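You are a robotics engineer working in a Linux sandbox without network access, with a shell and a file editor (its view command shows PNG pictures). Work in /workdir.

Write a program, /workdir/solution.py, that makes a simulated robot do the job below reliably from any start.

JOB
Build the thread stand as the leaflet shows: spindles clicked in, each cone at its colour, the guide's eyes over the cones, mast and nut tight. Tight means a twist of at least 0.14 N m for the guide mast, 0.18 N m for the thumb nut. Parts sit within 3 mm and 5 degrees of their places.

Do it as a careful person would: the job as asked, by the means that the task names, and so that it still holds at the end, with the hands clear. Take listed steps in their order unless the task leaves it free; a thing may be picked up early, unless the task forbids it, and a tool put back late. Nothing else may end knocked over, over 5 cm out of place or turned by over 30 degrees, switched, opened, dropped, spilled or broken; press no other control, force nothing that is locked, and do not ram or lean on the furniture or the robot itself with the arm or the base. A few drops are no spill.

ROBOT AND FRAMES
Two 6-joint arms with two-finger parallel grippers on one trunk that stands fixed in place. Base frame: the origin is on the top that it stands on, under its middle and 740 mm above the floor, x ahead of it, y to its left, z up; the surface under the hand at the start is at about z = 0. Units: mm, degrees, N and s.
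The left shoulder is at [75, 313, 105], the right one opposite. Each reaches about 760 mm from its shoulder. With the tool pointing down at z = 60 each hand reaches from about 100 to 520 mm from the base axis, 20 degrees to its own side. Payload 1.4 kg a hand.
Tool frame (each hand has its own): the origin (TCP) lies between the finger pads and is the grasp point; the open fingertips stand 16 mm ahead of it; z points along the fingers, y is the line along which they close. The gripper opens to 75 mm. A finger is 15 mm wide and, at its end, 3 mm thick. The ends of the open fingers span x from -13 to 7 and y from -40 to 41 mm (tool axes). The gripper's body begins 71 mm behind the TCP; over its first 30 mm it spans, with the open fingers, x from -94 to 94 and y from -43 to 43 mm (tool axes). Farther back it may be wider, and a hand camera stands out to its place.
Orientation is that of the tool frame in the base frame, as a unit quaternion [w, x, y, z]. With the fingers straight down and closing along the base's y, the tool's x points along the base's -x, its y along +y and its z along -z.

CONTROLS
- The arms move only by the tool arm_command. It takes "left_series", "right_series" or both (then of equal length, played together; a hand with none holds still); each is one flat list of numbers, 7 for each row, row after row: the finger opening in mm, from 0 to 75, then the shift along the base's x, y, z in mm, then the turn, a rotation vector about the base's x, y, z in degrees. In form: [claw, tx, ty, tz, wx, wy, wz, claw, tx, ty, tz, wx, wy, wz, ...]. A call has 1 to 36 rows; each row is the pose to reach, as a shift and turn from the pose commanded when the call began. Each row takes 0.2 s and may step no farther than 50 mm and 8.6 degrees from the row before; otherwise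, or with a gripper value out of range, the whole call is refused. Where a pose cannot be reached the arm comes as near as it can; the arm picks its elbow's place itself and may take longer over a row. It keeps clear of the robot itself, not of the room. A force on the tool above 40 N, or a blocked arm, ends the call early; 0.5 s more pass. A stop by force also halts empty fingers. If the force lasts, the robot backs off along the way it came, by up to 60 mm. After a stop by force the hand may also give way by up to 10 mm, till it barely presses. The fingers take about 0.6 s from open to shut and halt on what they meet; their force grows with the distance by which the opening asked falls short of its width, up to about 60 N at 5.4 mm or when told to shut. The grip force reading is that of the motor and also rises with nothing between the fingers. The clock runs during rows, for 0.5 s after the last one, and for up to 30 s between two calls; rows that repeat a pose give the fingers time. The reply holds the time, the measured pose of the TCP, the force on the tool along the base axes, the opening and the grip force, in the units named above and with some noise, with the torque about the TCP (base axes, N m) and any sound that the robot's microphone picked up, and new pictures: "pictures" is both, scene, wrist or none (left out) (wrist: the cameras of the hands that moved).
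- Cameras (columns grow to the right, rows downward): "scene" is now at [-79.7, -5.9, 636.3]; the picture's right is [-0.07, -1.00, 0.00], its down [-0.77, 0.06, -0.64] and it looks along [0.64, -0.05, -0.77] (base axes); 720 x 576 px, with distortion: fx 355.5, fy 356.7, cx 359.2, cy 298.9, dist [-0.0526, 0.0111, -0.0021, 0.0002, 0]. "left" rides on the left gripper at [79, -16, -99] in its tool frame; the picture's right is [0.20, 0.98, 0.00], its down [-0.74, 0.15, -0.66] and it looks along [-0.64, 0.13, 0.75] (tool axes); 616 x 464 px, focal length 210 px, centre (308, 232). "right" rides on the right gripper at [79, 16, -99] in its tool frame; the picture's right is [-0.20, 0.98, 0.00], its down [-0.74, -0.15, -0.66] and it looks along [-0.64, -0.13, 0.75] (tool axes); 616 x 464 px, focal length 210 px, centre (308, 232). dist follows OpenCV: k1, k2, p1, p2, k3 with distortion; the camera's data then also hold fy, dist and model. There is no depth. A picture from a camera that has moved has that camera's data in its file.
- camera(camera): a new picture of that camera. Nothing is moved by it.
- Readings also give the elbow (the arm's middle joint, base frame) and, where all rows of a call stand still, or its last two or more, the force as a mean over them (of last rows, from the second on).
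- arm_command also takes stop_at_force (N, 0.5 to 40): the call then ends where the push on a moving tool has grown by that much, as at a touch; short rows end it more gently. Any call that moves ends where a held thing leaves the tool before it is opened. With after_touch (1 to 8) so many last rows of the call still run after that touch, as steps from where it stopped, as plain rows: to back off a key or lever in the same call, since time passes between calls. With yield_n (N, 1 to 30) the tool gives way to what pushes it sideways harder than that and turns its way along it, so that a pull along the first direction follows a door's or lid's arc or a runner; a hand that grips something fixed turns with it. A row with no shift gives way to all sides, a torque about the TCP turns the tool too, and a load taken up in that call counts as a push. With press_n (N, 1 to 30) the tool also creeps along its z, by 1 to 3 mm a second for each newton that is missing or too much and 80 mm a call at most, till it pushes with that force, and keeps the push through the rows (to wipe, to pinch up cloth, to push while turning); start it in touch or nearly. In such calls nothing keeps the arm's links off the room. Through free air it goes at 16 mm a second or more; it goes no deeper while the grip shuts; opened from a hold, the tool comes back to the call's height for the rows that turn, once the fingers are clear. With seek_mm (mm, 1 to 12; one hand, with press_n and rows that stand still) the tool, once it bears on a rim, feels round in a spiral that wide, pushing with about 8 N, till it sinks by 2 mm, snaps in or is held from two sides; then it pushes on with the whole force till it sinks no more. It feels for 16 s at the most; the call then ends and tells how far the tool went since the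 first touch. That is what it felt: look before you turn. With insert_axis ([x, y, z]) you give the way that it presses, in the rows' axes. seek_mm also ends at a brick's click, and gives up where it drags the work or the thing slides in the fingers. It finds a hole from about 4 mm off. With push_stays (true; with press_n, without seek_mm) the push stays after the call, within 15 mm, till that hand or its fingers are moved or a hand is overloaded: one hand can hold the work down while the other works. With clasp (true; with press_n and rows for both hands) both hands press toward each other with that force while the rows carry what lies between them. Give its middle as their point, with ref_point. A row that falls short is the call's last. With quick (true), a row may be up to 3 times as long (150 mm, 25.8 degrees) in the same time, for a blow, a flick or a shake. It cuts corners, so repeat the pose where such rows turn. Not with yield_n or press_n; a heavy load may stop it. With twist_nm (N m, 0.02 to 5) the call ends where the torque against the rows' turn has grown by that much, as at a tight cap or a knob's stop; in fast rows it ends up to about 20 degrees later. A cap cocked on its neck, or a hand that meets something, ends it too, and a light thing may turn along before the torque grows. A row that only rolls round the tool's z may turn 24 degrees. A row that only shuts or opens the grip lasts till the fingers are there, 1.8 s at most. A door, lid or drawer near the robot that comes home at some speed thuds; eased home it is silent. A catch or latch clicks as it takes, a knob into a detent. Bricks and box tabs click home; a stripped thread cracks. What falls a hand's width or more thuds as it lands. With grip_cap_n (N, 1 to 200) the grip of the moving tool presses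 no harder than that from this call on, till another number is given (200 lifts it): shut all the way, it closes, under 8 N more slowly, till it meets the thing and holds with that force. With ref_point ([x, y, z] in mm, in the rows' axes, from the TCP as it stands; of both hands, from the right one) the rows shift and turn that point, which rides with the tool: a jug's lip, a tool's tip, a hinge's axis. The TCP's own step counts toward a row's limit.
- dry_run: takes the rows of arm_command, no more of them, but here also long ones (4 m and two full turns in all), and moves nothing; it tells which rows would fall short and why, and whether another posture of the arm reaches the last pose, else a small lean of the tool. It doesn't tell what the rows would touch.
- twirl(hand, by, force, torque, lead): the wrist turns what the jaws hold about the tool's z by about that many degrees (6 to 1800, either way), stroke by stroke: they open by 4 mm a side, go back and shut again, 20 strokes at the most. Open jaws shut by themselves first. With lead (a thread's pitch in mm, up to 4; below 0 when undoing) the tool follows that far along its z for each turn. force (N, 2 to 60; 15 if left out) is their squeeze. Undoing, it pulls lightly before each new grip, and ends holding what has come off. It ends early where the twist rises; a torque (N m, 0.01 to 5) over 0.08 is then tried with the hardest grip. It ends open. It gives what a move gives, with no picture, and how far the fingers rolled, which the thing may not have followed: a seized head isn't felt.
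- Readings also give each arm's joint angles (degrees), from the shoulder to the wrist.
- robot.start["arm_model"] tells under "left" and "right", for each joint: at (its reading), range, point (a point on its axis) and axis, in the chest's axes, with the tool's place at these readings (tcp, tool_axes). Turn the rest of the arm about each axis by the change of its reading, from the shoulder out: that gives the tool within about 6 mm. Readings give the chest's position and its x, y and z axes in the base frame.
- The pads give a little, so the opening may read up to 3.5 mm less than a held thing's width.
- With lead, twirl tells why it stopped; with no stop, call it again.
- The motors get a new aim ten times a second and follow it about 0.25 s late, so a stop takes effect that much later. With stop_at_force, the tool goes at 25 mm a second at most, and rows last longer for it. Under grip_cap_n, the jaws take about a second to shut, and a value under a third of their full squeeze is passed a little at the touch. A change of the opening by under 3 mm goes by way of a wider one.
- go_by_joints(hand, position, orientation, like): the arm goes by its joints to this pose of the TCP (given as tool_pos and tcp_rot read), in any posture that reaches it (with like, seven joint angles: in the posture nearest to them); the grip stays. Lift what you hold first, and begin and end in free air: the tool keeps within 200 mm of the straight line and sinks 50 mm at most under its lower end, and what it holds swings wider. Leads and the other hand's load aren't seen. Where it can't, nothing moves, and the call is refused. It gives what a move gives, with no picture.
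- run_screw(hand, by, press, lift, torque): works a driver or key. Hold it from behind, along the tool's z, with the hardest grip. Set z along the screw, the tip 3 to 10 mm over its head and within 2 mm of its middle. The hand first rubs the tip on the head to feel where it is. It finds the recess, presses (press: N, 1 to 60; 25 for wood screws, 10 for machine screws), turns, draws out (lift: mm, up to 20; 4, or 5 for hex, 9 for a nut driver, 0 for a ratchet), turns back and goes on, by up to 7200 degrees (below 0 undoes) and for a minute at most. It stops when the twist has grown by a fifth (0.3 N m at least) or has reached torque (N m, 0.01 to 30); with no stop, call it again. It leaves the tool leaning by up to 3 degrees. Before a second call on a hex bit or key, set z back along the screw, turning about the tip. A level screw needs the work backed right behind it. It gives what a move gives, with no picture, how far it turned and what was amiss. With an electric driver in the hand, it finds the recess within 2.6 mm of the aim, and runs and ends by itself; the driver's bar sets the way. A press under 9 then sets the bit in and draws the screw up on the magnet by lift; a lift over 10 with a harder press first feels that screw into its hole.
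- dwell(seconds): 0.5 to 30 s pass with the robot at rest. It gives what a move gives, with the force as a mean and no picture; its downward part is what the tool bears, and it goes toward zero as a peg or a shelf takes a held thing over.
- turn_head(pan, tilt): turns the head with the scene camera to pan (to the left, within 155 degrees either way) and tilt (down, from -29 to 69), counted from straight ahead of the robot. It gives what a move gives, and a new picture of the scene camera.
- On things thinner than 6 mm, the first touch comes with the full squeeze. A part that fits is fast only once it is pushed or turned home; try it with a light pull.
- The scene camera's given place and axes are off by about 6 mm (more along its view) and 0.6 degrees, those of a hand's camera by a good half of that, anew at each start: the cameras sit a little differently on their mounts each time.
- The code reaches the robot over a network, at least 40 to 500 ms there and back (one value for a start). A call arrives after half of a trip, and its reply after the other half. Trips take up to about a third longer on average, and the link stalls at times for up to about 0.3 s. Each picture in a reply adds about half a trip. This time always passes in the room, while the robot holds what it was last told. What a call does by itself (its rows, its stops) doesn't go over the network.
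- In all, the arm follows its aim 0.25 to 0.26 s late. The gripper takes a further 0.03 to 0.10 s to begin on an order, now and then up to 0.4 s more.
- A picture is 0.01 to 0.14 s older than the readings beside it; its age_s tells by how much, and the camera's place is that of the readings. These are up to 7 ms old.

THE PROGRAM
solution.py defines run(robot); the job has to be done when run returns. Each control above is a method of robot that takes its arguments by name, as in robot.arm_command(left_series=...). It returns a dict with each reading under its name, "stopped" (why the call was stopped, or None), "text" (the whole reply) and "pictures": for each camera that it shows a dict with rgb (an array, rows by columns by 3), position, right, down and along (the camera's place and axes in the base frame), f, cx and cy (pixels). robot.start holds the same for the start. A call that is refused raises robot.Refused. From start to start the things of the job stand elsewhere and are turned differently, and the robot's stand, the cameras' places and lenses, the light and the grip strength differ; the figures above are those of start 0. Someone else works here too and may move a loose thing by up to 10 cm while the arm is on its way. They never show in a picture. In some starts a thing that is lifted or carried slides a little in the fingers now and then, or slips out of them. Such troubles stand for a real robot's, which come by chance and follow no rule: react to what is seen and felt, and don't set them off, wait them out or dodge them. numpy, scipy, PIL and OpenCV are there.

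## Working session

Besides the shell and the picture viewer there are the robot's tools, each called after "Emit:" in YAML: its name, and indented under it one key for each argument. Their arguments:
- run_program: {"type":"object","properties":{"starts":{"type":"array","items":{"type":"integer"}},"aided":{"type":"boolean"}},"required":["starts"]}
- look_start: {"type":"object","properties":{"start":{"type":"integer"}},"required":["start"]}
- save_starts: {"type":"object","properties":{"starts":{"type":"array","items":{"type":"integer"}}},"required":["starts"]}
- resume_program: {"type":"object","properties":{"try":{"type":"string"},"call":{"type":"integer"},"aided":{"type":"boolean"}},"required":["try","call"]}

Start 0 reads:
clock: 0.0
left_tool_pos: [234.5, 498.1, 115.8]
left_tcp_rot: [-0.007, -0.006, 1.0, 0.001]
left_wrist_force: [0.0, 0.0, 0.7]
left_wrist_torque: [-0.03, 0.01, -0.04]
left_finger_gap: 74.9
left_grasp_force: 0.1
left_joint angles: [-41.9, 5.5, 0.0, 101.1, 73.9, 90.6, -41.2]
left_elbow: [94.0, 330.1, 367.9]
right_tool_pos: [398.8, -294.4, 123.3]
right_tcp_rot: [-0.007, 0.004, 1.0, 0.006]
right_wrist_force: [-0.1, -0.8, -0.9]
right_wrist_torque: [-0.01, 0.0, -0.03]
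right_finger_gap: 74.9
right_grasp_force: 0.1
right_joint angles: [0.5, 25.7, 0.0, 73.5, 81.6, 89.3, 0.9]
right_elbow: [193.8, -299.1, 343.1]
chest position: [0.1, -0.1, 105.1]
chest axes: [[1.0, 0.0, 0.0], [0.0, 1.0, 0.0], [0.0, 0.0, 1.0]]
head pan, tilt: [-4.2, 50.2]
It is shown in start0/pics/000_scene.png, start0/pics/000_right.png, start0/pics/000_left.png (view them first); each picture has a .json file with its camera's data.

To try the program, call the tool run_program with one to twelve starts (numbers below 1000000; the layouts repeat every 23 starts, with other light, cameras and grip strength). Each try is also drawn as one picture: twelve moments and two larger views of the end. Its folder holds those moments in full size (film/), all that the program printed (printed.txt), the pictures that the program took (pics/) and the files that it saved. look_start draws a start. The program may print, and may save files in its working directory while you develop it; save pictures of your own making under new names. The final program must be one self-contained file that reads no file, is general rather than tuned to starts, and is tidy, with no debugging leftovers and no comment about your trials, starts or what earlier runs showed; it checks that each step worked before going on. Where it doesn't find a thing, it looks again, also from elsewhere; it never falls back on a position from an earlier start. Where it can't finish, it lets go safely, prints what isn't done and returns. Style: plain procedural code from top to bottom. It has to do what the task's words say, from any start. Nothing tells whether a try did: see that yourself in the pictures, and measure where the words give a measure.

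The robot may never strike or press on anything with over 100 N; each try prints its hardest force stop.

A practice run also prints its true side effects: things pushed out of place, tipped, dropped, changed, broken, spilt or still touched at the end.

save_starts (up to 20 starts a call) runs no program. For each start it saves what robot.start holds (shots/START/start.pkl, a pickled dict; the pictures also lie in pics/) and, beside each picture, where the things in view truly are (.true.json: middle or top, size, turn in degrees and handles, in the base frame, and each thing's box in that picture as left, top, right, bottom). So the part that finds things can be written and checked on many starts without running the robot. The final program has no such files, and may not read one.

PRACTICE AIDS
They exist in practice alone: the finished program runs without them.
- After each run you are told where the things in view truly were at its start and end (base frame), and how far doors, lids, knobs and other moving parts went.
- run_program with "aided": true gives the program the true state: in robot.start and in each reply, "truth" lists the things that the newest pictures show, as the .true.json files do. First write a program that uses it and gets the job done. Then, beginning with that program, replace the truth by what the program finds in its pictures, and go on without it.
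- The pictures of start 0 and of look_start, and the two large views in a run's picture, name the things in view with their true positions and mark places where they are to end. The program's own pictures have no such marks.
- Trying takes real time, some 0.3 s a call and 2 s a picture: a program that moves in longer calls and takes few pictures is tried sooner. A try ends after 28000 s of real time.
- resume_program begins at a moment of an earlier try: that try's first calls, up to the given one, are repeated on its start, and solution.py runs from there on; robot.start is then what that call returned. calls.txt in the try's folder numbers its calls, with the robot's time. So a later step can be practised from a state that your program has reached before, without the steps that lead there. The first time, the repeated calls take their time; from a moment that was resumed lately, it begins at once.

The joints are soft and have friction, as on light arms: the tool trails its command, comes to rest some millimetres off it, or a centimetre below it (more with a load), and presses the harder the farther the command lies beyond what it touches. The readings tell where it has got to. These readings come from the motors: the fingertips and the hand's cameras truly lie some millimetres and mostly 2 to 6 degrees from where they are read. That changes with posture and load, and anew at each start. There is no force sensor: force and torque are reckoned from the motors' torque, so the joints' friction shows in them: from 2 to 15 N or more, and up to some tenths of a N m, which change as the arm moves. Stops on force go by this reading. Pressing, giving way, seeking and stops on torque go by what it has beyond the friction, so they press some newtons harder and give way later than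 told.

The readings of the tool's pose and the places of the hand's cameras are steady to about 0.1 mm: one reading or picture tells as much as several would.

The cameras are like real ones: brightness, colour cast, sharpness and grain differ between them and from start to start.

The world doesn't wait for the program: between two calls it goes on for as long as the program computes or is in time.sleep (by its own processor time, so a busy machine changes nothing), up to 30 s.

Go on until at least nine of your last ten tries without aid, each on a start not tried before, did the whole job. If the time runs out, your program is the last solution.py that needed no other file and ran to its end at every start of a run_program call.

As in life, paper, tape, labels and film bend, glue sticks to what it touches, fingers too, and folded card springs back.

```bash
cd /workdir; ls -laR . | head -50; cat start0/pics/*.json; nproc; free -g; python3 -c "import cv2, scipy, numpy; print(cv2.__version__, scipy.__version__, numpy.__version__)"
```

```text
.:
total 16
drwxr-xr-x  4 agent agent 4096 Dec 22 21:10 .
drwxr-xr-x 22 root  root  4096 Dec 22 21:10 ..
drwxr-xr-x  2 agent agent 4096 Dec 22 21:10 pics
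drwxr-xr-x  3 agent agent 4096 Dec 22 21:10 start0

./pics:
total 8
drwxr-xr-x 2 agent agent 4096 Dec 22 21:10 .
drwxr-xr-x 4 agent agent 4096 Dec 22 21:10 ..

./start0:
total 12
drwxr-xr-x 3 agent agent 4096 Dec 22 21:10 .
drwxr-xr-x 4 agent agent 4096 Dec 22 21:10 ..
drwxr-xr-x 2 agent agent 4096 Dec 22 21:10 pics

./start0/pics:
total 1388
drwxr-xr-x 2 agent agent   4096 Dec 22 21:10 .
drwxr-xr-x 3 agent agent   4096 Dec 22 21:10 ..
-rw-r--r-- 1 agent agent    194 Jan  1  1970 000_left.json
-rw-r--r-- 1 agent agent 421340 Jan  1  1970 000_left.png
-rw-r--r-- 1 agent agent    197 Jan  1  1970 000_right.json
-rw-r--r-- 1 agent agent 336823 Jan  1  1970 000_right.png
-rw-r--r-- 1 agent agent    274 Jan  1  1970 000_scene.json
-rw-r--r-- 1 agent agent 638099 Jan  1  1970 000_scene.png
{"position": [157.8, 480.2, 216.7], "right": [-0.2153, 0.9765, 0.0057], "down": [0.746, 0.1608, 0.6463], "along": [0.6302, 0.1433, -0.7631], "f": 210.3, "cx": 308.0, "cy": 232.0, "age_s": 0.038}{"position": [321.7, -278.4, 224.3], "right": [0.2107, 0.9775, 0.0095], "down": [0.7461, -0.1672, 0.6444], "along": [0.6315, -0.1287, -0.7646], "f": 210.3, "cx": 308.0, "cy": 232.0, "age_s": 0.057}{"position": [-79.7, -5.9, 636.3], "right": [-0.0725, -0.9974, 0.0], "down": [-0.7668, 0.0557, -0.6395], "along": [0.6378, -0.0463, -0.7688], "f": 355.5, "cx": 359.2, "cy": 298.9, "fy": 356.7, "dist": [-0.0526, 0.0111, -0.0021, 0.0002, 0], "model": "radial", "age_s": 0.029}2
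               total        used        free      shared  buff/cache   available
Mem:               3           0           3           0           0           3
Swap:              0           0           0
4.12.0 1.16.1 2.3.5
```

View /workdir/start0/pics/000_scene.png

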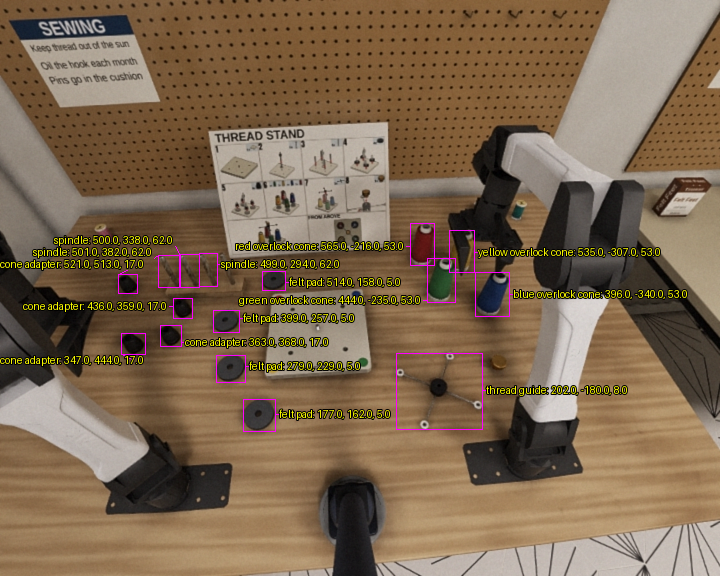

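View /workdir/start0/pics/000_right.png

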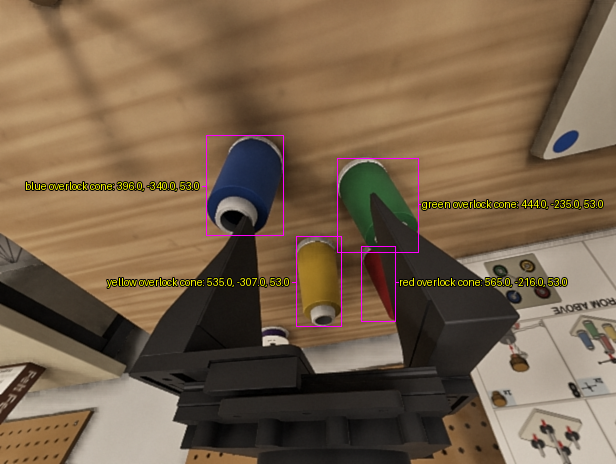

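View /workdir/start0/pics/000_left.png

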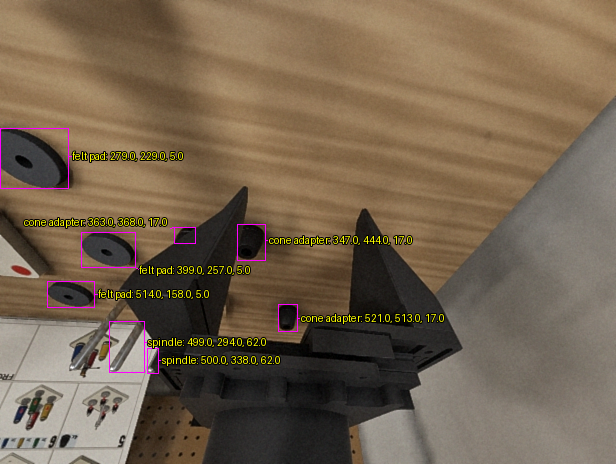

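Emit:
save_starts:
  starts: [0,1,2,3,4,5,6,7,8,9,10,11]

```text
shots/0: start.pkl, pics/000_scene.true.json, pics/000_right.true.json, pics/000_left.true.json
shots/1: start.pkl, pics/000_scene.true.json, pics/000_right.true.json, pics/000_left.true.json
shots/2: start.pkl, pics/000_scene.true.json, pics/000_right.true.json, pics/000_left.true.json
shots/3: start.pkl, pics/000_scene.true.json, pics/000_right.true.json, pics/000_left.true.json
shots/4: start.pkl, pics/000_scene.true.json, pics/000_right.true.json, pics/000_left.true.json
shots/5: start.pkl, pics/000_scene.true.json, pics/000_right.true.json, pics/000_left.true.json
shots/6: start.pkl, pics/000_scene.true.json, pics/000_right.true.json, pics/000_left.true.json
shots/7: start.pkl, pics/000_scene.true.json, pics/000_right.true.json, pics/000_left.true.json
shots/8: start.pkl, pics/000_scene.true.json, pics/000_right.true.json, pics/000_left.true.json
shots/9: start.pkl, pics/000_scene.true.json, pics/000_right.true.json, pics/000_left.true.json
shots/10: start.pkl, pics/000_scene.true.json, pics/000_right.true.json, pics/000_left.true.json
shots/11: start.pkl, pics/000_scene.true.json, pics/000_right.true.json, pics/000_left.true.json
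```

Emit:
look_start:
  start: 1

```text
clock: 0.0
left_tool_pos: [243.6, 490.1, 125.2]
left_tcp_rot: [-0.006, -0.008, 1.0, 0.001]
left_wrist_force: [-0.3, 0.0, -0.5]
left_wrist_torque: [-0.01, 0.03, 0.0]
left_finger_gap: 75.0
left_grasp_force: 0.1
left_joint angles: [-39.7, 5.8, 0.0, 98.6, 76.1, 90.5, -38.9]
left_elbow: [96.0, 329.9, 368.0]
right_tool_pos: [398.1, -294.7, 127.4]
right_tcp_rot: [-0.002, 0.002, 1.0, 0.005]
right_wrist_force: [-0.6, 0.9, -0.3]
right_wrist_torque: [0.03, -0.01, -0.02]
right_finger_gap: 75.0
right_grasp_force: 0.1
right_joint angles: [0.5, 25.0, 0.0, 73.4, 81.7, 89.4, 0.7]
right_elbow: [191.8, -299.0, 343.9]
chest position: [0.2, 0.0, 105.0]
chest axes: [[1.0, 0.0, 0.0], [0.0, 1.0, 0.0], [0.0, 0.0, 1.0]]
head pan, tilt: [-5.0, 50.8]
pictures: runs/002_start1/pics/000_scene.png, runs/002_start1/pics/000_right.png, runs/002_start1/pics/000_left.png
```

```bash
cd /workdir; cat shots/0/pics/000_scene.true.json; echo; python3 -c "
import pickle
d=pickle.load(open('shots/0/start.pkl','rb'))
for k,v in d.items():
    if k=='pictures':
        for c,p in v.items(): print(c,{a:(b if a!='rgb' else b.shape) for a,b in p.items()})
    else: print(k,repr(v))
"; ls shots/0/pics
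```

```text
{"time_s": 0.0, "things": [{"name": "felt pad", "centre": [177.0, 162.0, 5.0], "size": [56.0, 53.0, 10.0], "yaw": -60.0, "tilt": 0, "foot_top_z": [0.0, 10.0], "box": [243, 399, 275, 431]}, {"name": "cone adapter", "centre": [363.0, 368.0, 17.0], "size": [35.0, 35.0, 34.0], "yaw": -119.0, "tilt": 0, "foot_top_z": [0.0, 34.0], "box": [160, 325, 181, 346]}, {"name": "red overlock cone", "centre": [565.0, -216.0, 53.0], "size": [55.0, 52.0, 105.0], "yaw": 169.0, "tilt": 0, "foot_top_z": [0.0, 105.0], "box": [410, 223, 434, 265]}, {"name": "felt pad", "centre": [279.0, 229.0, 5.0], "size": [56.0, 53.0, 10.0], "yaw": -56.0, "tilt": 0, "foot_top_z": [0.0, 10.0], "box": [216, 355, 245, 382]}, {"name": "cone adapter", "centre": [436.0, 359.0, 17.0], "size": [35.0, 35.0, 34.0], "yaw": 91.0, "tilt": 0, "foot_top_z": [0.0, 34.0], "box": [173, 298, 192, 318]}, {"name": "blue overlock cone", "centre": [396.0, -340.0, 53.0], "size": [55.0, 52.0, 105.0], "yaw": -42.0, "tilt": 0, "foot_top_z": [0.0, 105.0], "box": [475, 272, 509, 316]}, {"name": "felt pad", "centre": [514.0, 158.0, 5.0], "size": [56.0, 53.0, 10.0], "yaw": 83.0, "tilt": 0, "foot_top_z": [0.0, 10.0], "box": [262, 271, 285, 290]}, {"name": "cone adapter", "centre": [521.0, 513.0, 17.0], "size": [35.0, 35.0, 34.0], "yaw": -22.0, "tilt": 0, "foot_top_z": [0.0, 34.0], "box": [118, 274, 137, 293]}, {"name": "yellow overlock cone", "centre": [535.0, -307.0, 53.0], "size": [55.0, 52.0, 105.0], "yaw": 134.0, "tilt": 0, "foot_top_z": [0.0, 105.0], "box": [449, 230, 474, 272]}, {"name": "felt pad", "centre": [399.0, 257.0, 5.0], "size": [56.0, 53.0, 10.0], "yaw": 137.0, "tilt": 0, "foot_top_z": [0.0, 10.0], "box": [213, 310, 239, 332]}, {"name": "cone adapter", "centre": [347.0, 444.0, 17.0], "size": [35.0, 35.0, 34.0],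 "yaw": 1.0, "tilt": 0, "foot_top_z": [0.0, 34.0], "box": [121, 333, 145, 354]}, {"name": "green overlock cone", "centre": [444.0, -235.0, 53.0], "size": [55.0, 52.0, 105.0], "yaw": 74.0, "tilt": 0, "foot_top_z": [0.0, 105.0], "box": [427, 258, 455, 302]}, {"name": "thread guide", "centre": [202.0, -180.0, 8.0], "size": [126.0, 126.0, 16.0], "yaw": -75.0, "tilt": 0, "foot_top_z": [0.0, 16.0], "box": [396, 353, 482, 429]}, {"name": "spindle", "centre": [501.0, 382.0, 62.0], "size": [12.0, 12.0, 106.0], "yaw": -91.0, "tilt": 0, "foot_top_z": [9.0, 115.0], "box": [158, 255, 180, 287]}, {"name": "spindle", "centre": [500.0, 338.0, 62.0], "size": [12.0, 12.0, 106.0], "yaw": -91.0, "tilt": 0, "foot_top_z": [9.0, 115.0], "box": [179, 254, 199, 287]}, {"name": "spindle", "centre": [499.0, 294.0, 62.0], "size": [12.0, 12.0, 106.0], "yaw": -91.0, "tilt": 0, "foot_top_z": [9.0, 115.0], "box": [199, 253, 217, 286]}]}
stopped None
text 'clock: 0.0\nleft_tool_pos: [234.5, 498.1, 115.8]\nleft_tcp_rot: [-0.007, -0.006, 1.0, 0.001]\nleft_wrist_force: [0.0, 0.0, 0.7]\nleft_wrist_torque: [-0.03, 0.01, -0.04]\nleft_finger_gap: 74.9\nleft_grasp_force: 0.1\nleft_joint angles: [-41.9, 5.5, 0.0, 101.1, 73.9, 90.6, -41.2]\nleft_elbow: [94.0, 330.1, 367.9]\nright_tool_pos: [398.8, -294.4, 123.3]\nright_tcp_rot: [-0.007, 0.004, 1.0, 0.006]\nright_wrist_force: [-0.1, -0.8, -0.9]\nright_wrist_torque: [-0.01, 0.0, -0.03]\nright_finger_gap: 74.9\nright_grasp_force: 0.1\nright_joint angles: [0.5, 25.7, 0.0, 73.5, 81.6, 89.3, 0.9]\nright_elbow: [193.8, -299.1, 343.1]\nchest position: [0.1, -0.1, 105.1]\nchest axes: [[1.0, 0.0, 0.0], [0.0, 1.0, 0.0], [0.0, 0.0, 1.0]]\nhead pan, tilt: [-4.2, 50.2]'
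clock 0.0
left_tool_pos [234.5, 498.1, 115.8]
left_tcp_rot [-0.007, -0.006, 1.0, 0.001]
left_wrist_force [0.0, 0.0, 0.7]
left_wrist_torque [-0.03, 0.01, -0.04]
left_finger_gap 74.9
left_grasp_force 0.1
left_joint angles [-41.9, 5.5, 0.0, 101.1, 73.9, 90.6, -41.2]
left_elbow [94.0, 330.1, 367.9]
right_tool_pos [398.8, -294.4, 123.3]
right_tcp_rot [-0.007, 0.004, 1.0, 0.006]
right_wrist_force [-0.1, -0.8, -0.9]
right_wrist_torque [-0.01, 0.0, -0.03]
right_finger_gap 74.9
right_grasp_force 0.1
right_joint angles [0.5, 25.7, 0.0, 73.5, 81.6, 89.3, 0.9]
right_elbow [193.8, -299.1, 343.1]
chest position [0.1, -0.1, 105.1]
chest axes [[1.0, 0.0, 0.0], [0.0, 1.0, 0.0], [0.0, 0.0, 1.0]]
head pan, tilt [-4.2, 50.2]
scene {'position': array([-79.7,  -5.9, 636.3]), 'right': array([-0.0725, -0.9974,  0.    ]), 'down': array([-0.7668,  0.0557, -0.6395]), 'along': array([ 0.6378, -0.0463, -0.7688]), 'f': 355.5, 'cx': 359.2, 'cy': 298.9, 'fy': 356.7, 'dist': array([-0.0526,  0.0111, -0.0021,  0.0002,  0.    ]), 'model': 'radial', 'age_s': 0.029, 'rgb': (576, 720, 3)}
right {'position': array([ 321.7, -278.4,  224.3]), 'right': array([0.2107, 0.9775, 0.0095]), 'down': array([ 0.7461, -0.1672,  0.6444]), 'along': array([ 0.6315, -0.1287, -0.7646]), 'f': 210.3, 'cx': 308.0, 'cy': 232.0, 'age_s': 0.057, 'rgb': (464, 616, 3)}
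left {'position': array([157.8, 480.2, 216.7]), 'right': array([-0.2153,  0.9765,  0.0057]), 'down': array([0.746 , 0.1608, 0.6463]), 'along': array([ 0.6302,  0.1433, -0.7631]), 'f': 210.3, 'cx': 308.0, 'cy': 232.0, 'age_s': 0.038, 'rgb': (464, 616, 3)}
arm_model {'left': {'at': [-41.93, 5.53, 0.0, 101.07, 73.95, 90.62, -41.19], 'range': [[-148.0, 173.0], [-88.0, 118.0], [0.0, 0.0], [2.0, 175.0], [-88.0, 88.0], [2.0, 178.0], [-118.0, 118.0]], 'point': [[60.0, 300.0, -40.9], [74.9, 313.3, 0.0], [74.9, 313.3, 0.0], [93.8, 330.3, 262.8], [281.2, 498.7, 250.3], [310.1, 524.6, 176.0], [280.2, 498.3, 141.0]], 'axis': [[0.0, 0.0, -1.0], [-0.6683, 0.7439, 0.0], [0.0, 0.0, 0.0], [-0.6683, 0.7439, 0.0], [-0.6683, 0.7439, 0.0], [0.7439, 0.6682, -0.0094], [0.0142, -0.0017, 0.9999]], 'slides': [False, False, False, False, False, False, False], 'tcp': [234.3, 498.0, 10.7], 'tool_axes': [[-0.9998, -0.0129, 0.0142], [-0.0128, 0.9999, 0.0019], [-0.0142, 0.0017, -0.9999]]}, 'right': {'at': [0.5, 25.7, 0.0, 73.5, 81.55, 89.32, 0.93], 'range': [[-148.0, 173.0], [-88.0, 118.0], [0.0, 0.0], [2.0, 175.0], [-88.0, 88.0], [2.0, 178.0], [-118.0, 118.0]], 'point': [[60.0, -300.0, -40.9], [80.0, -299.8, 0.0], [80.0, -299.8, 0.0], [194.5, -298.8, 237.9], [445.9, -296.6, 258.0], [484.4, -296.3, 183.5], [444.5, -296.2, 148.7]], 'axis': [[0.0, 0.0, 1.0], [-0.0087, 1.0, 0.0], [0.0, 0.0, 0.0], [-0.0087, 1.0, 0.0], [-0.0087, 1.0, 0.0], [-0.9999, -0.0087, 0.0131], [-0.0132, 0.0118, -0.9998]], 'slides': [False, False, False, False, False, False, False], 'tcp': [398.8, -294.4, 18.3], 'tool_axes': [[-0.9999, 0.0075, 0.0133], [0.0077, 0.9999, 0.0117], [-0.0132, 0.0118, -0.9998]]}}
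000_left.json
000_left.png
000_left.true.json
000_right.json
000_right.png
000_right.true.json
000_scene.json
000_scene.png
000_scene.true.json
```

View /workdir/runs/002_start1/pics/000_scene.png

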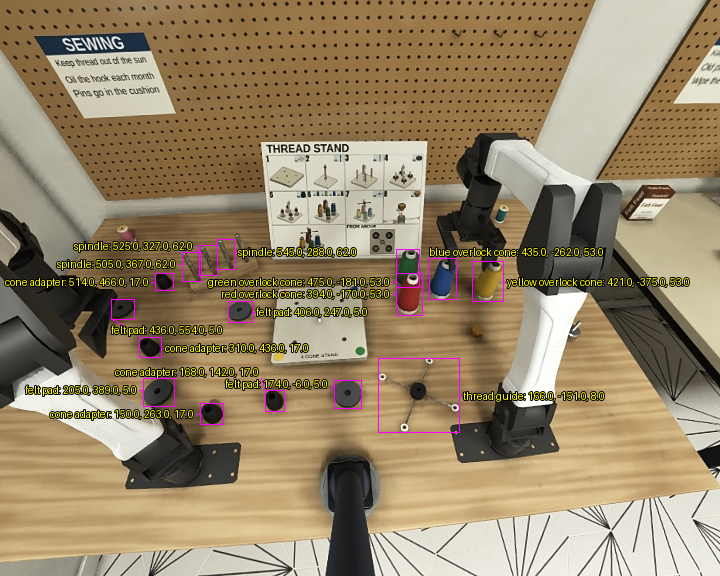

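```bash
cd /workdir; mkdir -p v; python3 -c "
import cv2,numpy as np
ims=[cv2.imread(f'shots/{i}/pics/000_scene.png') for i in range(12)]
for k in range(2):
  a=[im[100:520] for im in ims[6*k:6*k+6]]
  cv2.imwrite(f'v/m{k}.jpg',np.vstack([np.hstack(a[i:i+2]) for i in (0,2,4)]),[1,92])
cv2.imwrite('v/l.png',cv2.resize(ims[0][110:400,140:520],None,fx=4,fy=4,interpolation=cv2.INTER_CUBIC))
import json,glob
for i in range(12):
  T={}
  for f in glob.glob(f'shots/{i}/pics/*.true.json'):
    for t in json.load(open(f))['things']:
      T[(t['name'],tuple(t['centre']))]=t
  print(i,[(t['name'],t['centre'],t['size'],t['yaw'],t['foot_top_z']) for k,t in sorted(T.items()) if not any(s in t['name'] for s in ['felt','cone','spindle','thread guide'])])
"
```

```text
0 []
1 []
2 []
3 []
4 [('guide mast', [198.0, -93.0, 96.0], [34.0, 34.0, 191.0], 82.0, [0.0, 191.0])]
5 []
6 []
7 []
8 []
9 []
10 []
11 []
```

View /workdir/v/l.png

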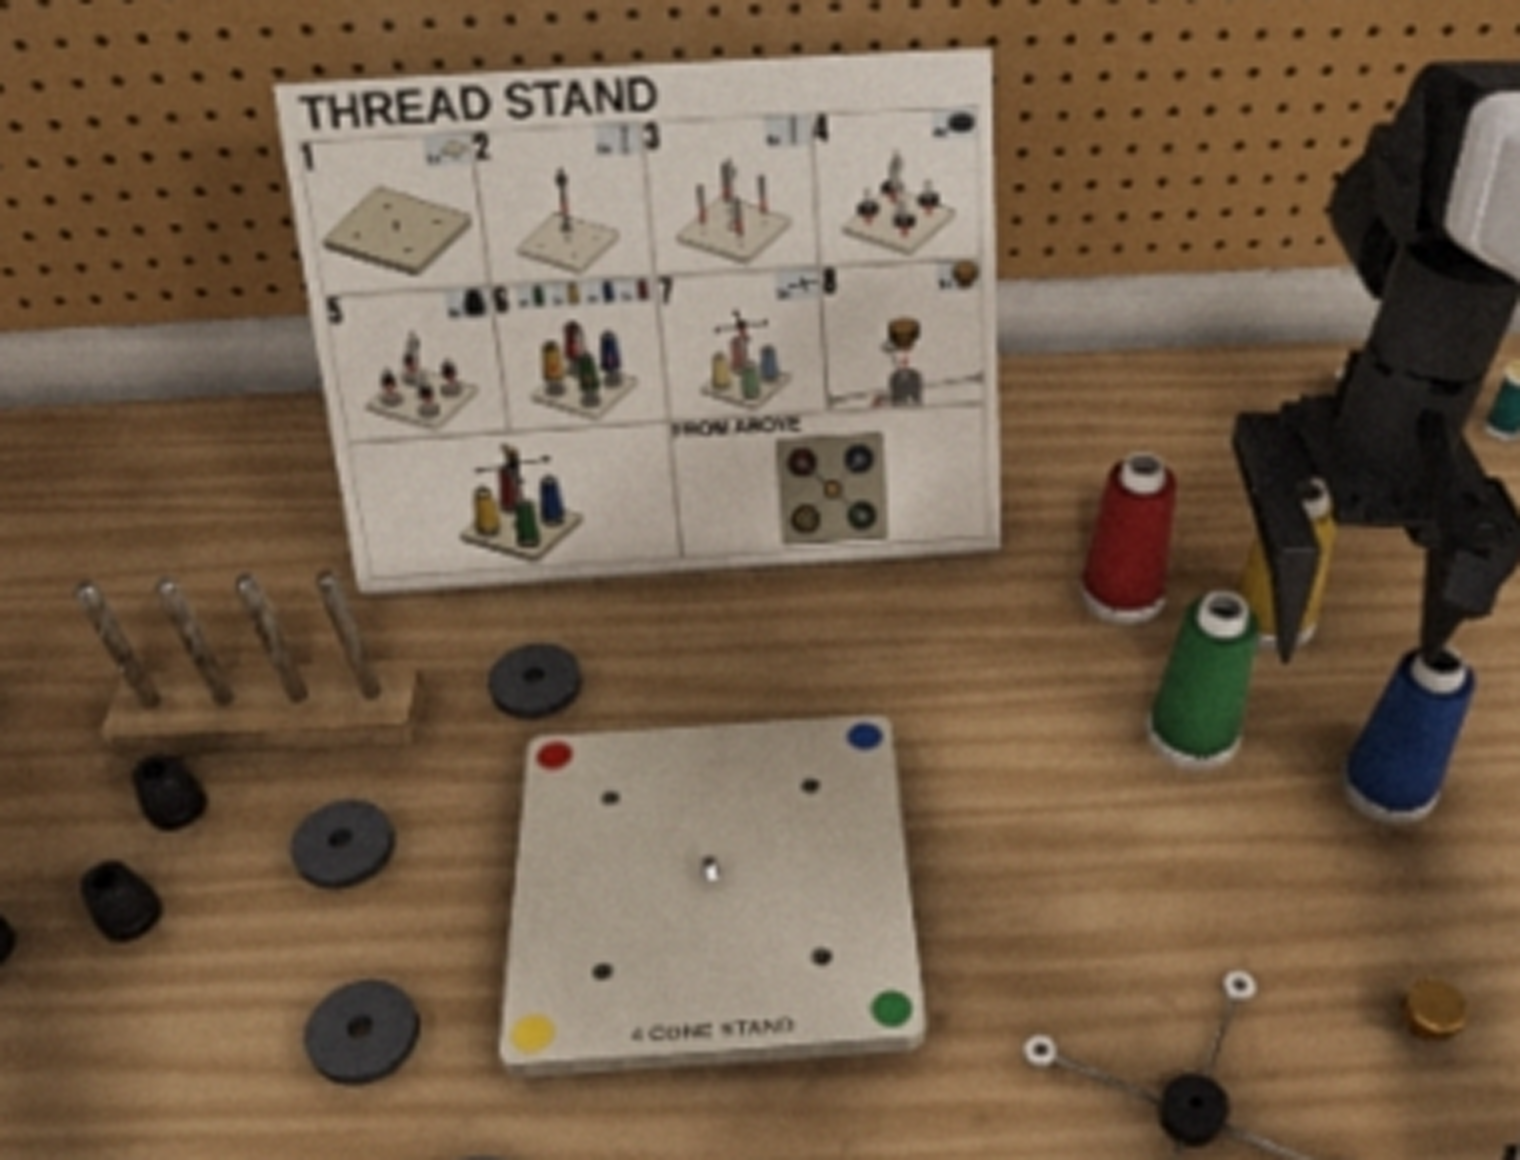

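View /workdir/v/m0.jpg

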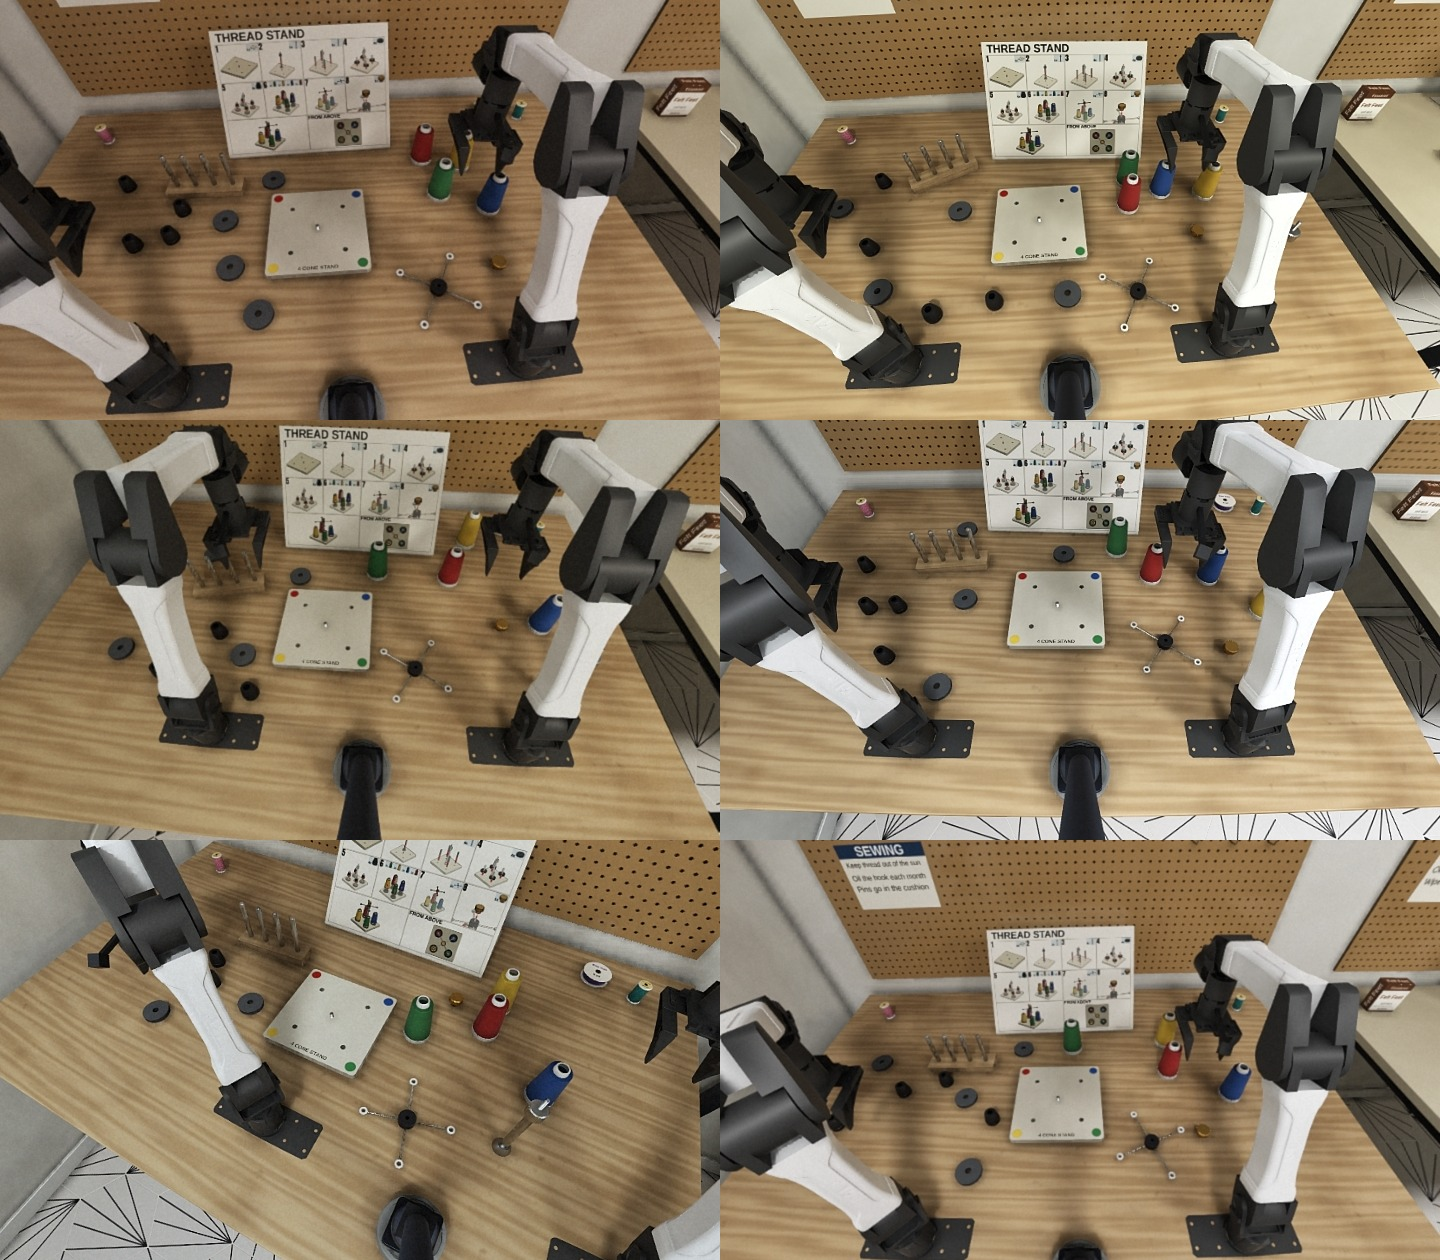

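View /workdir/v/m1.jpg

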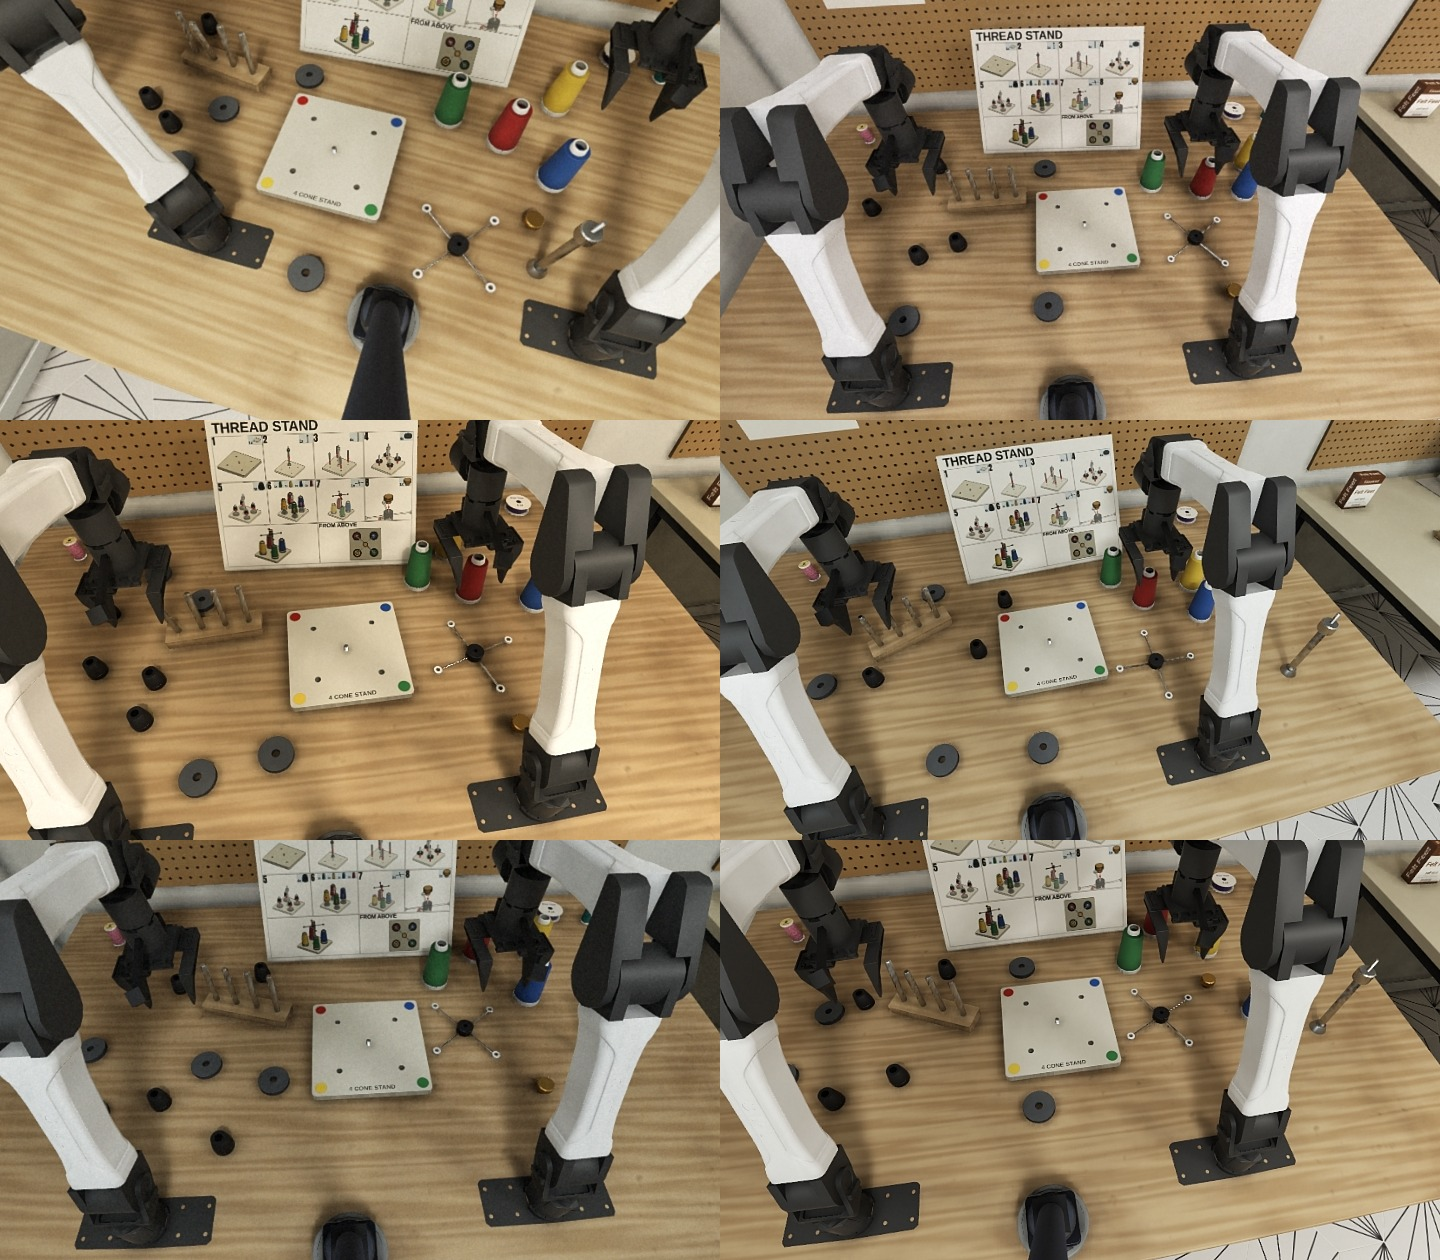

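Emit:
save_starts:
  starts: [12,13,14,15,16,17,18,19,20,21,22,23,27,29]

```text
shots/12: start.pkl, pics/000_scene.true.json, pics/000_right.true.json, pics/000_left.true.json
shots/13: start.pkl, pics/000_scene.true.json, pics/000_right.true.json, pics/000_left.true.json
shots/14: start.pkl, pics/000_scene.true.json, pics/000_right.true.json, pics/000_left.true.json
shots/15: start.pkl, pics/000_scene.true.json, pics/000_right.true.json, pics/000_left.true.json
shots/16: start.pkl, pics/000_scene.true.json, pics/000_right.true.json, pics/000_left.true.json
shots/17: start.pkl, pics/000_scene.true.json, pics/000_right.true.json, pics/000_left.true.json
shots/18: start.pkl, pics/000_scene.true.json, pics/000_right.true.json, pics/000_left.true.json
shots/19: start.pkl, pics/000_scene.true.json, pics/000_right.true.json, pics/000_left.true.json
shots/20: start.pkl, pics/000_scene.true.json, pics/000_right.true.json, pics/000_left.true.json
shots/21: start.pkl, pics/000_scene.true.json, pics/000_right.true.json, pics/000_left.true.json
shots/22: start.pkl, pics/000_scene.true.json, pics/000_right.true.json, pics/000_left.true.json
shots/23: start.pkl, pics/000_scene.true.json, pics/000_right.true.json, pics/000_left.true.json
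shots/27: start.pkl, pics/000_scene.true.json, pics/000_right.true.json, pics/000_left.true.json
shots/29: start.pkl, pics/000_scene.true.json, pics/000_right.true.json, pics/000_left.true.json
```

```bash
cd /workdir; python3 -c "
import cv2,numpy as np,pickle
L=[12, 13, 14, 15, 16, 17, 18, 19, 20, 21, 22, 23, 27, 29,4]
ims=[cv2.resize(cv2.imread(f'shots/{i}/pics/000_scene.png')[90:510],None,fx=.75,fy=.75,interpolation=cv2.INTER_AREA) for i in L]
cv2.imwrite(f'v/m0.jpg',np.vstack([np.hstack(ims[i:i+3]) for i in range(0,15,3)]),[1,92])
for i in list(range(24))+[27,29]:
  d=pickle.load(open(f'shots/{i}/start.pkl','rb'));p=d['pictures']
  print(i,d['left_tool_pos'],d['right_tool_pos'],d['head pan, tilt'],p['scene']['position'],p['scene']['f'],p['left']['f'],p['right']['f'],'dist' in p['left'],d['chest position'])
"
```

```text
0 [234.5, 498.1, 115.8] [398.8, -294.4, 123.3] [-4.2, 50.2] [-79.7  -5.9 636.3] 355.5 210.3 210.3 False [0.1, -0.1, 105.1]
1 [243.6, 490.1, 125.2] [398.1, -294.7, 127.4] [-5.0, 50.8] [-80.4  -6.9 635.5] 315.1 210.3 210.3 False [0.2, 0.0, 105.0]
2 [397.9, 294.1, 114.9] [399.2, -295.5, 122.1] [3.1, 55.6] [-85.4   4.  628.9] 307.8 210.3 210.3 False [-0.0, -0.1, 105.1]
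3 [228.5, 502.6, 124.3] [387.8, -220.0, 125.0] [0.3, 55.7] [-8.540e+01  5.000e-01  6.288e+02] 325.6 210.3 210.3 False [0.1, 0.1, 105.1]
4 [186.3, 629.7, 109.5] [398.0, -294.9, 121.8] [26.5, 55.3] [-92.8  33.5 629.5] 369.5 210.3 210.3 False [-0.0, -0.1, 105.1]
5 [233.8, 497.8, 113.3] [397.6, -295.0, 121.8] [0.1, 44.8] [-7.440e+01  2.000e-01  6.442e+02] 304.7 210.3 210.3 False [0.1, 0.1, 104.9]
6 [210.9, 620.6, 112.6] [397.5, -294.6, 122.5] [16.2, 64.0] [-98.1  18.  618.8] 397.2 210.3 210.3 False [-0.0, 0.2, 105.0]
7 [397.4, 294.4, 119.2] [396.8, -293.6, 127.3] [-4.5, 50.0] [-79.6  -6.3 636.5] 341.1 210.3 210.3 False [-0.2, 0.2, 105.0]
8 [397.5, 294.3, 112.8] [398.5, -295.0, 121.7] [-8.1, 51.5] [-81.5 -11.1 634.6] 405.2 210.3 210.3 False [0.1, -0.0, 105.0]
9 [398.1, 294.2, 114.1] [397.7, -294.4, 122.0] [-12.7, 51.4] [-82.5 -17.4 634.7] 347.8 210.3 210.3 False [0.0, 0.1, 105.1]
10 [396.9, 294.5, 119.7] [398.1, -294.6, 122.3] [-3.3, 53.8] [-83.4  -4.4 631.4] 400.8 210.3 210.3 False [-0.1, -0.2, 105.1]
11 [398.5, 294.2, 115.3] [398.1, -294.1, 121.9] [-8.7, 56.1] [-86.6 -11.3 628.4] 385.9 210.3 210.3 False [0.0, 0.1, 105.0]
12 [397.8, 294.5, 113.9] [398.6, -295.6, 121.8] [-4.9, 57.2] [-87.3  -6.2 626.9] 320.3 210.3 210.3 False [0.1, 0.1, 105.1]
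13 [186.2, 629.0, 111.4] [398.0, -295.1, 121.9] [22.6, 58.9] [-94.5  27.2 624.8] 366.5 210.3 210.3 False [-0.1, -0.0, 105.1]
14 [190.3, 525.3, 115.2] [397.0, -294.8, 123.7] [5.7, 54.7] [-84.5   7.5 630.3] 388.5 210.3 210.3 False [0.2, 0.0, 104.8]
15 [186.5, 629.5, 109.5] [398.1, -294.7, 122.0] [25.7, 62.9] [-100.5   28.6  620.1] 301.4 210.3 210.3 False [0.1, -0.0, 105.2]
16 [397.0, 294.5, 115.4] [398.0, -295.1, 122.3] [-5.5, 57.2] [-87.4  -7.1 627. ] 349.2 210.3 210.3 False [0.1, -0.1, 104.8]
17 [202.2, 624.4, 107.9] [398.0, -298.1, 120.7] [11.1, 57.2] [-88.4  14.  627. ] 339.5 210.3 210.3 False [0.1, -0.0, 104.9]
18 [398.5, 294.4, 115.3] [397.6, -295.9, 130.9] [-4.9, 56.2] [-86.1  -6.3 628.3] 385.7 210.3 210.3 False [-0.1, -0.1, 105.2]
19 [206.0, 622.7, 108.7] [397.5, -294.6, 122.2] [15.8, 50.0] [-80.6  22.4 634.6] 360.1 210.3 210.3 False [0.0, -0.0, 105.2]
20 [186.7, 629.2, 115.2] [398.2, -295.0, 122.3] [18.7, 57.6] [-91.3  23.3 626.4] 351.8 210.3 210.3 False [-0.0, -0.1, 105.0]
21 [397.1, 294.6, 114.8] [397.7, -294.6, 121.7] [-9.8, 57.2] [-88.1 -12.5 627. ] 401.2 210.3 210.3 False [0.1, -0.0, 105.0]
22 [181.4, 530.2, 124.2] [398.1, -293.7, 127.1] [7.6, 54.4] [-84.6  10.  630.5] 400.5 210.3 210.3 False [-0.0, -0.0, 104.8]
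23 [234.3, 497.9, 116.0] [398.6, -294.5, 123.3] [-5.0, 52.8] [-82.5  -6.8 632.8] 379.0 210.3 210.3 False [-0.0, -0.2, 105.1]
27 [186.6, 629.8, 109.7] [398.0, -294.7, 121.7] [26.1, 57.1] [-94.4  32.1 627.1] 392.9 210.3 210.3 False [0.0, -0.2, 105.0]
29 [213.0, 619.7, 113.1] [397.7, -294.6, 122.8] [15.3, 61.7] [-94.9  17.8 621.5] 396.6 210.3 210.3 False [-0.1, -0.1, 105.0]
```

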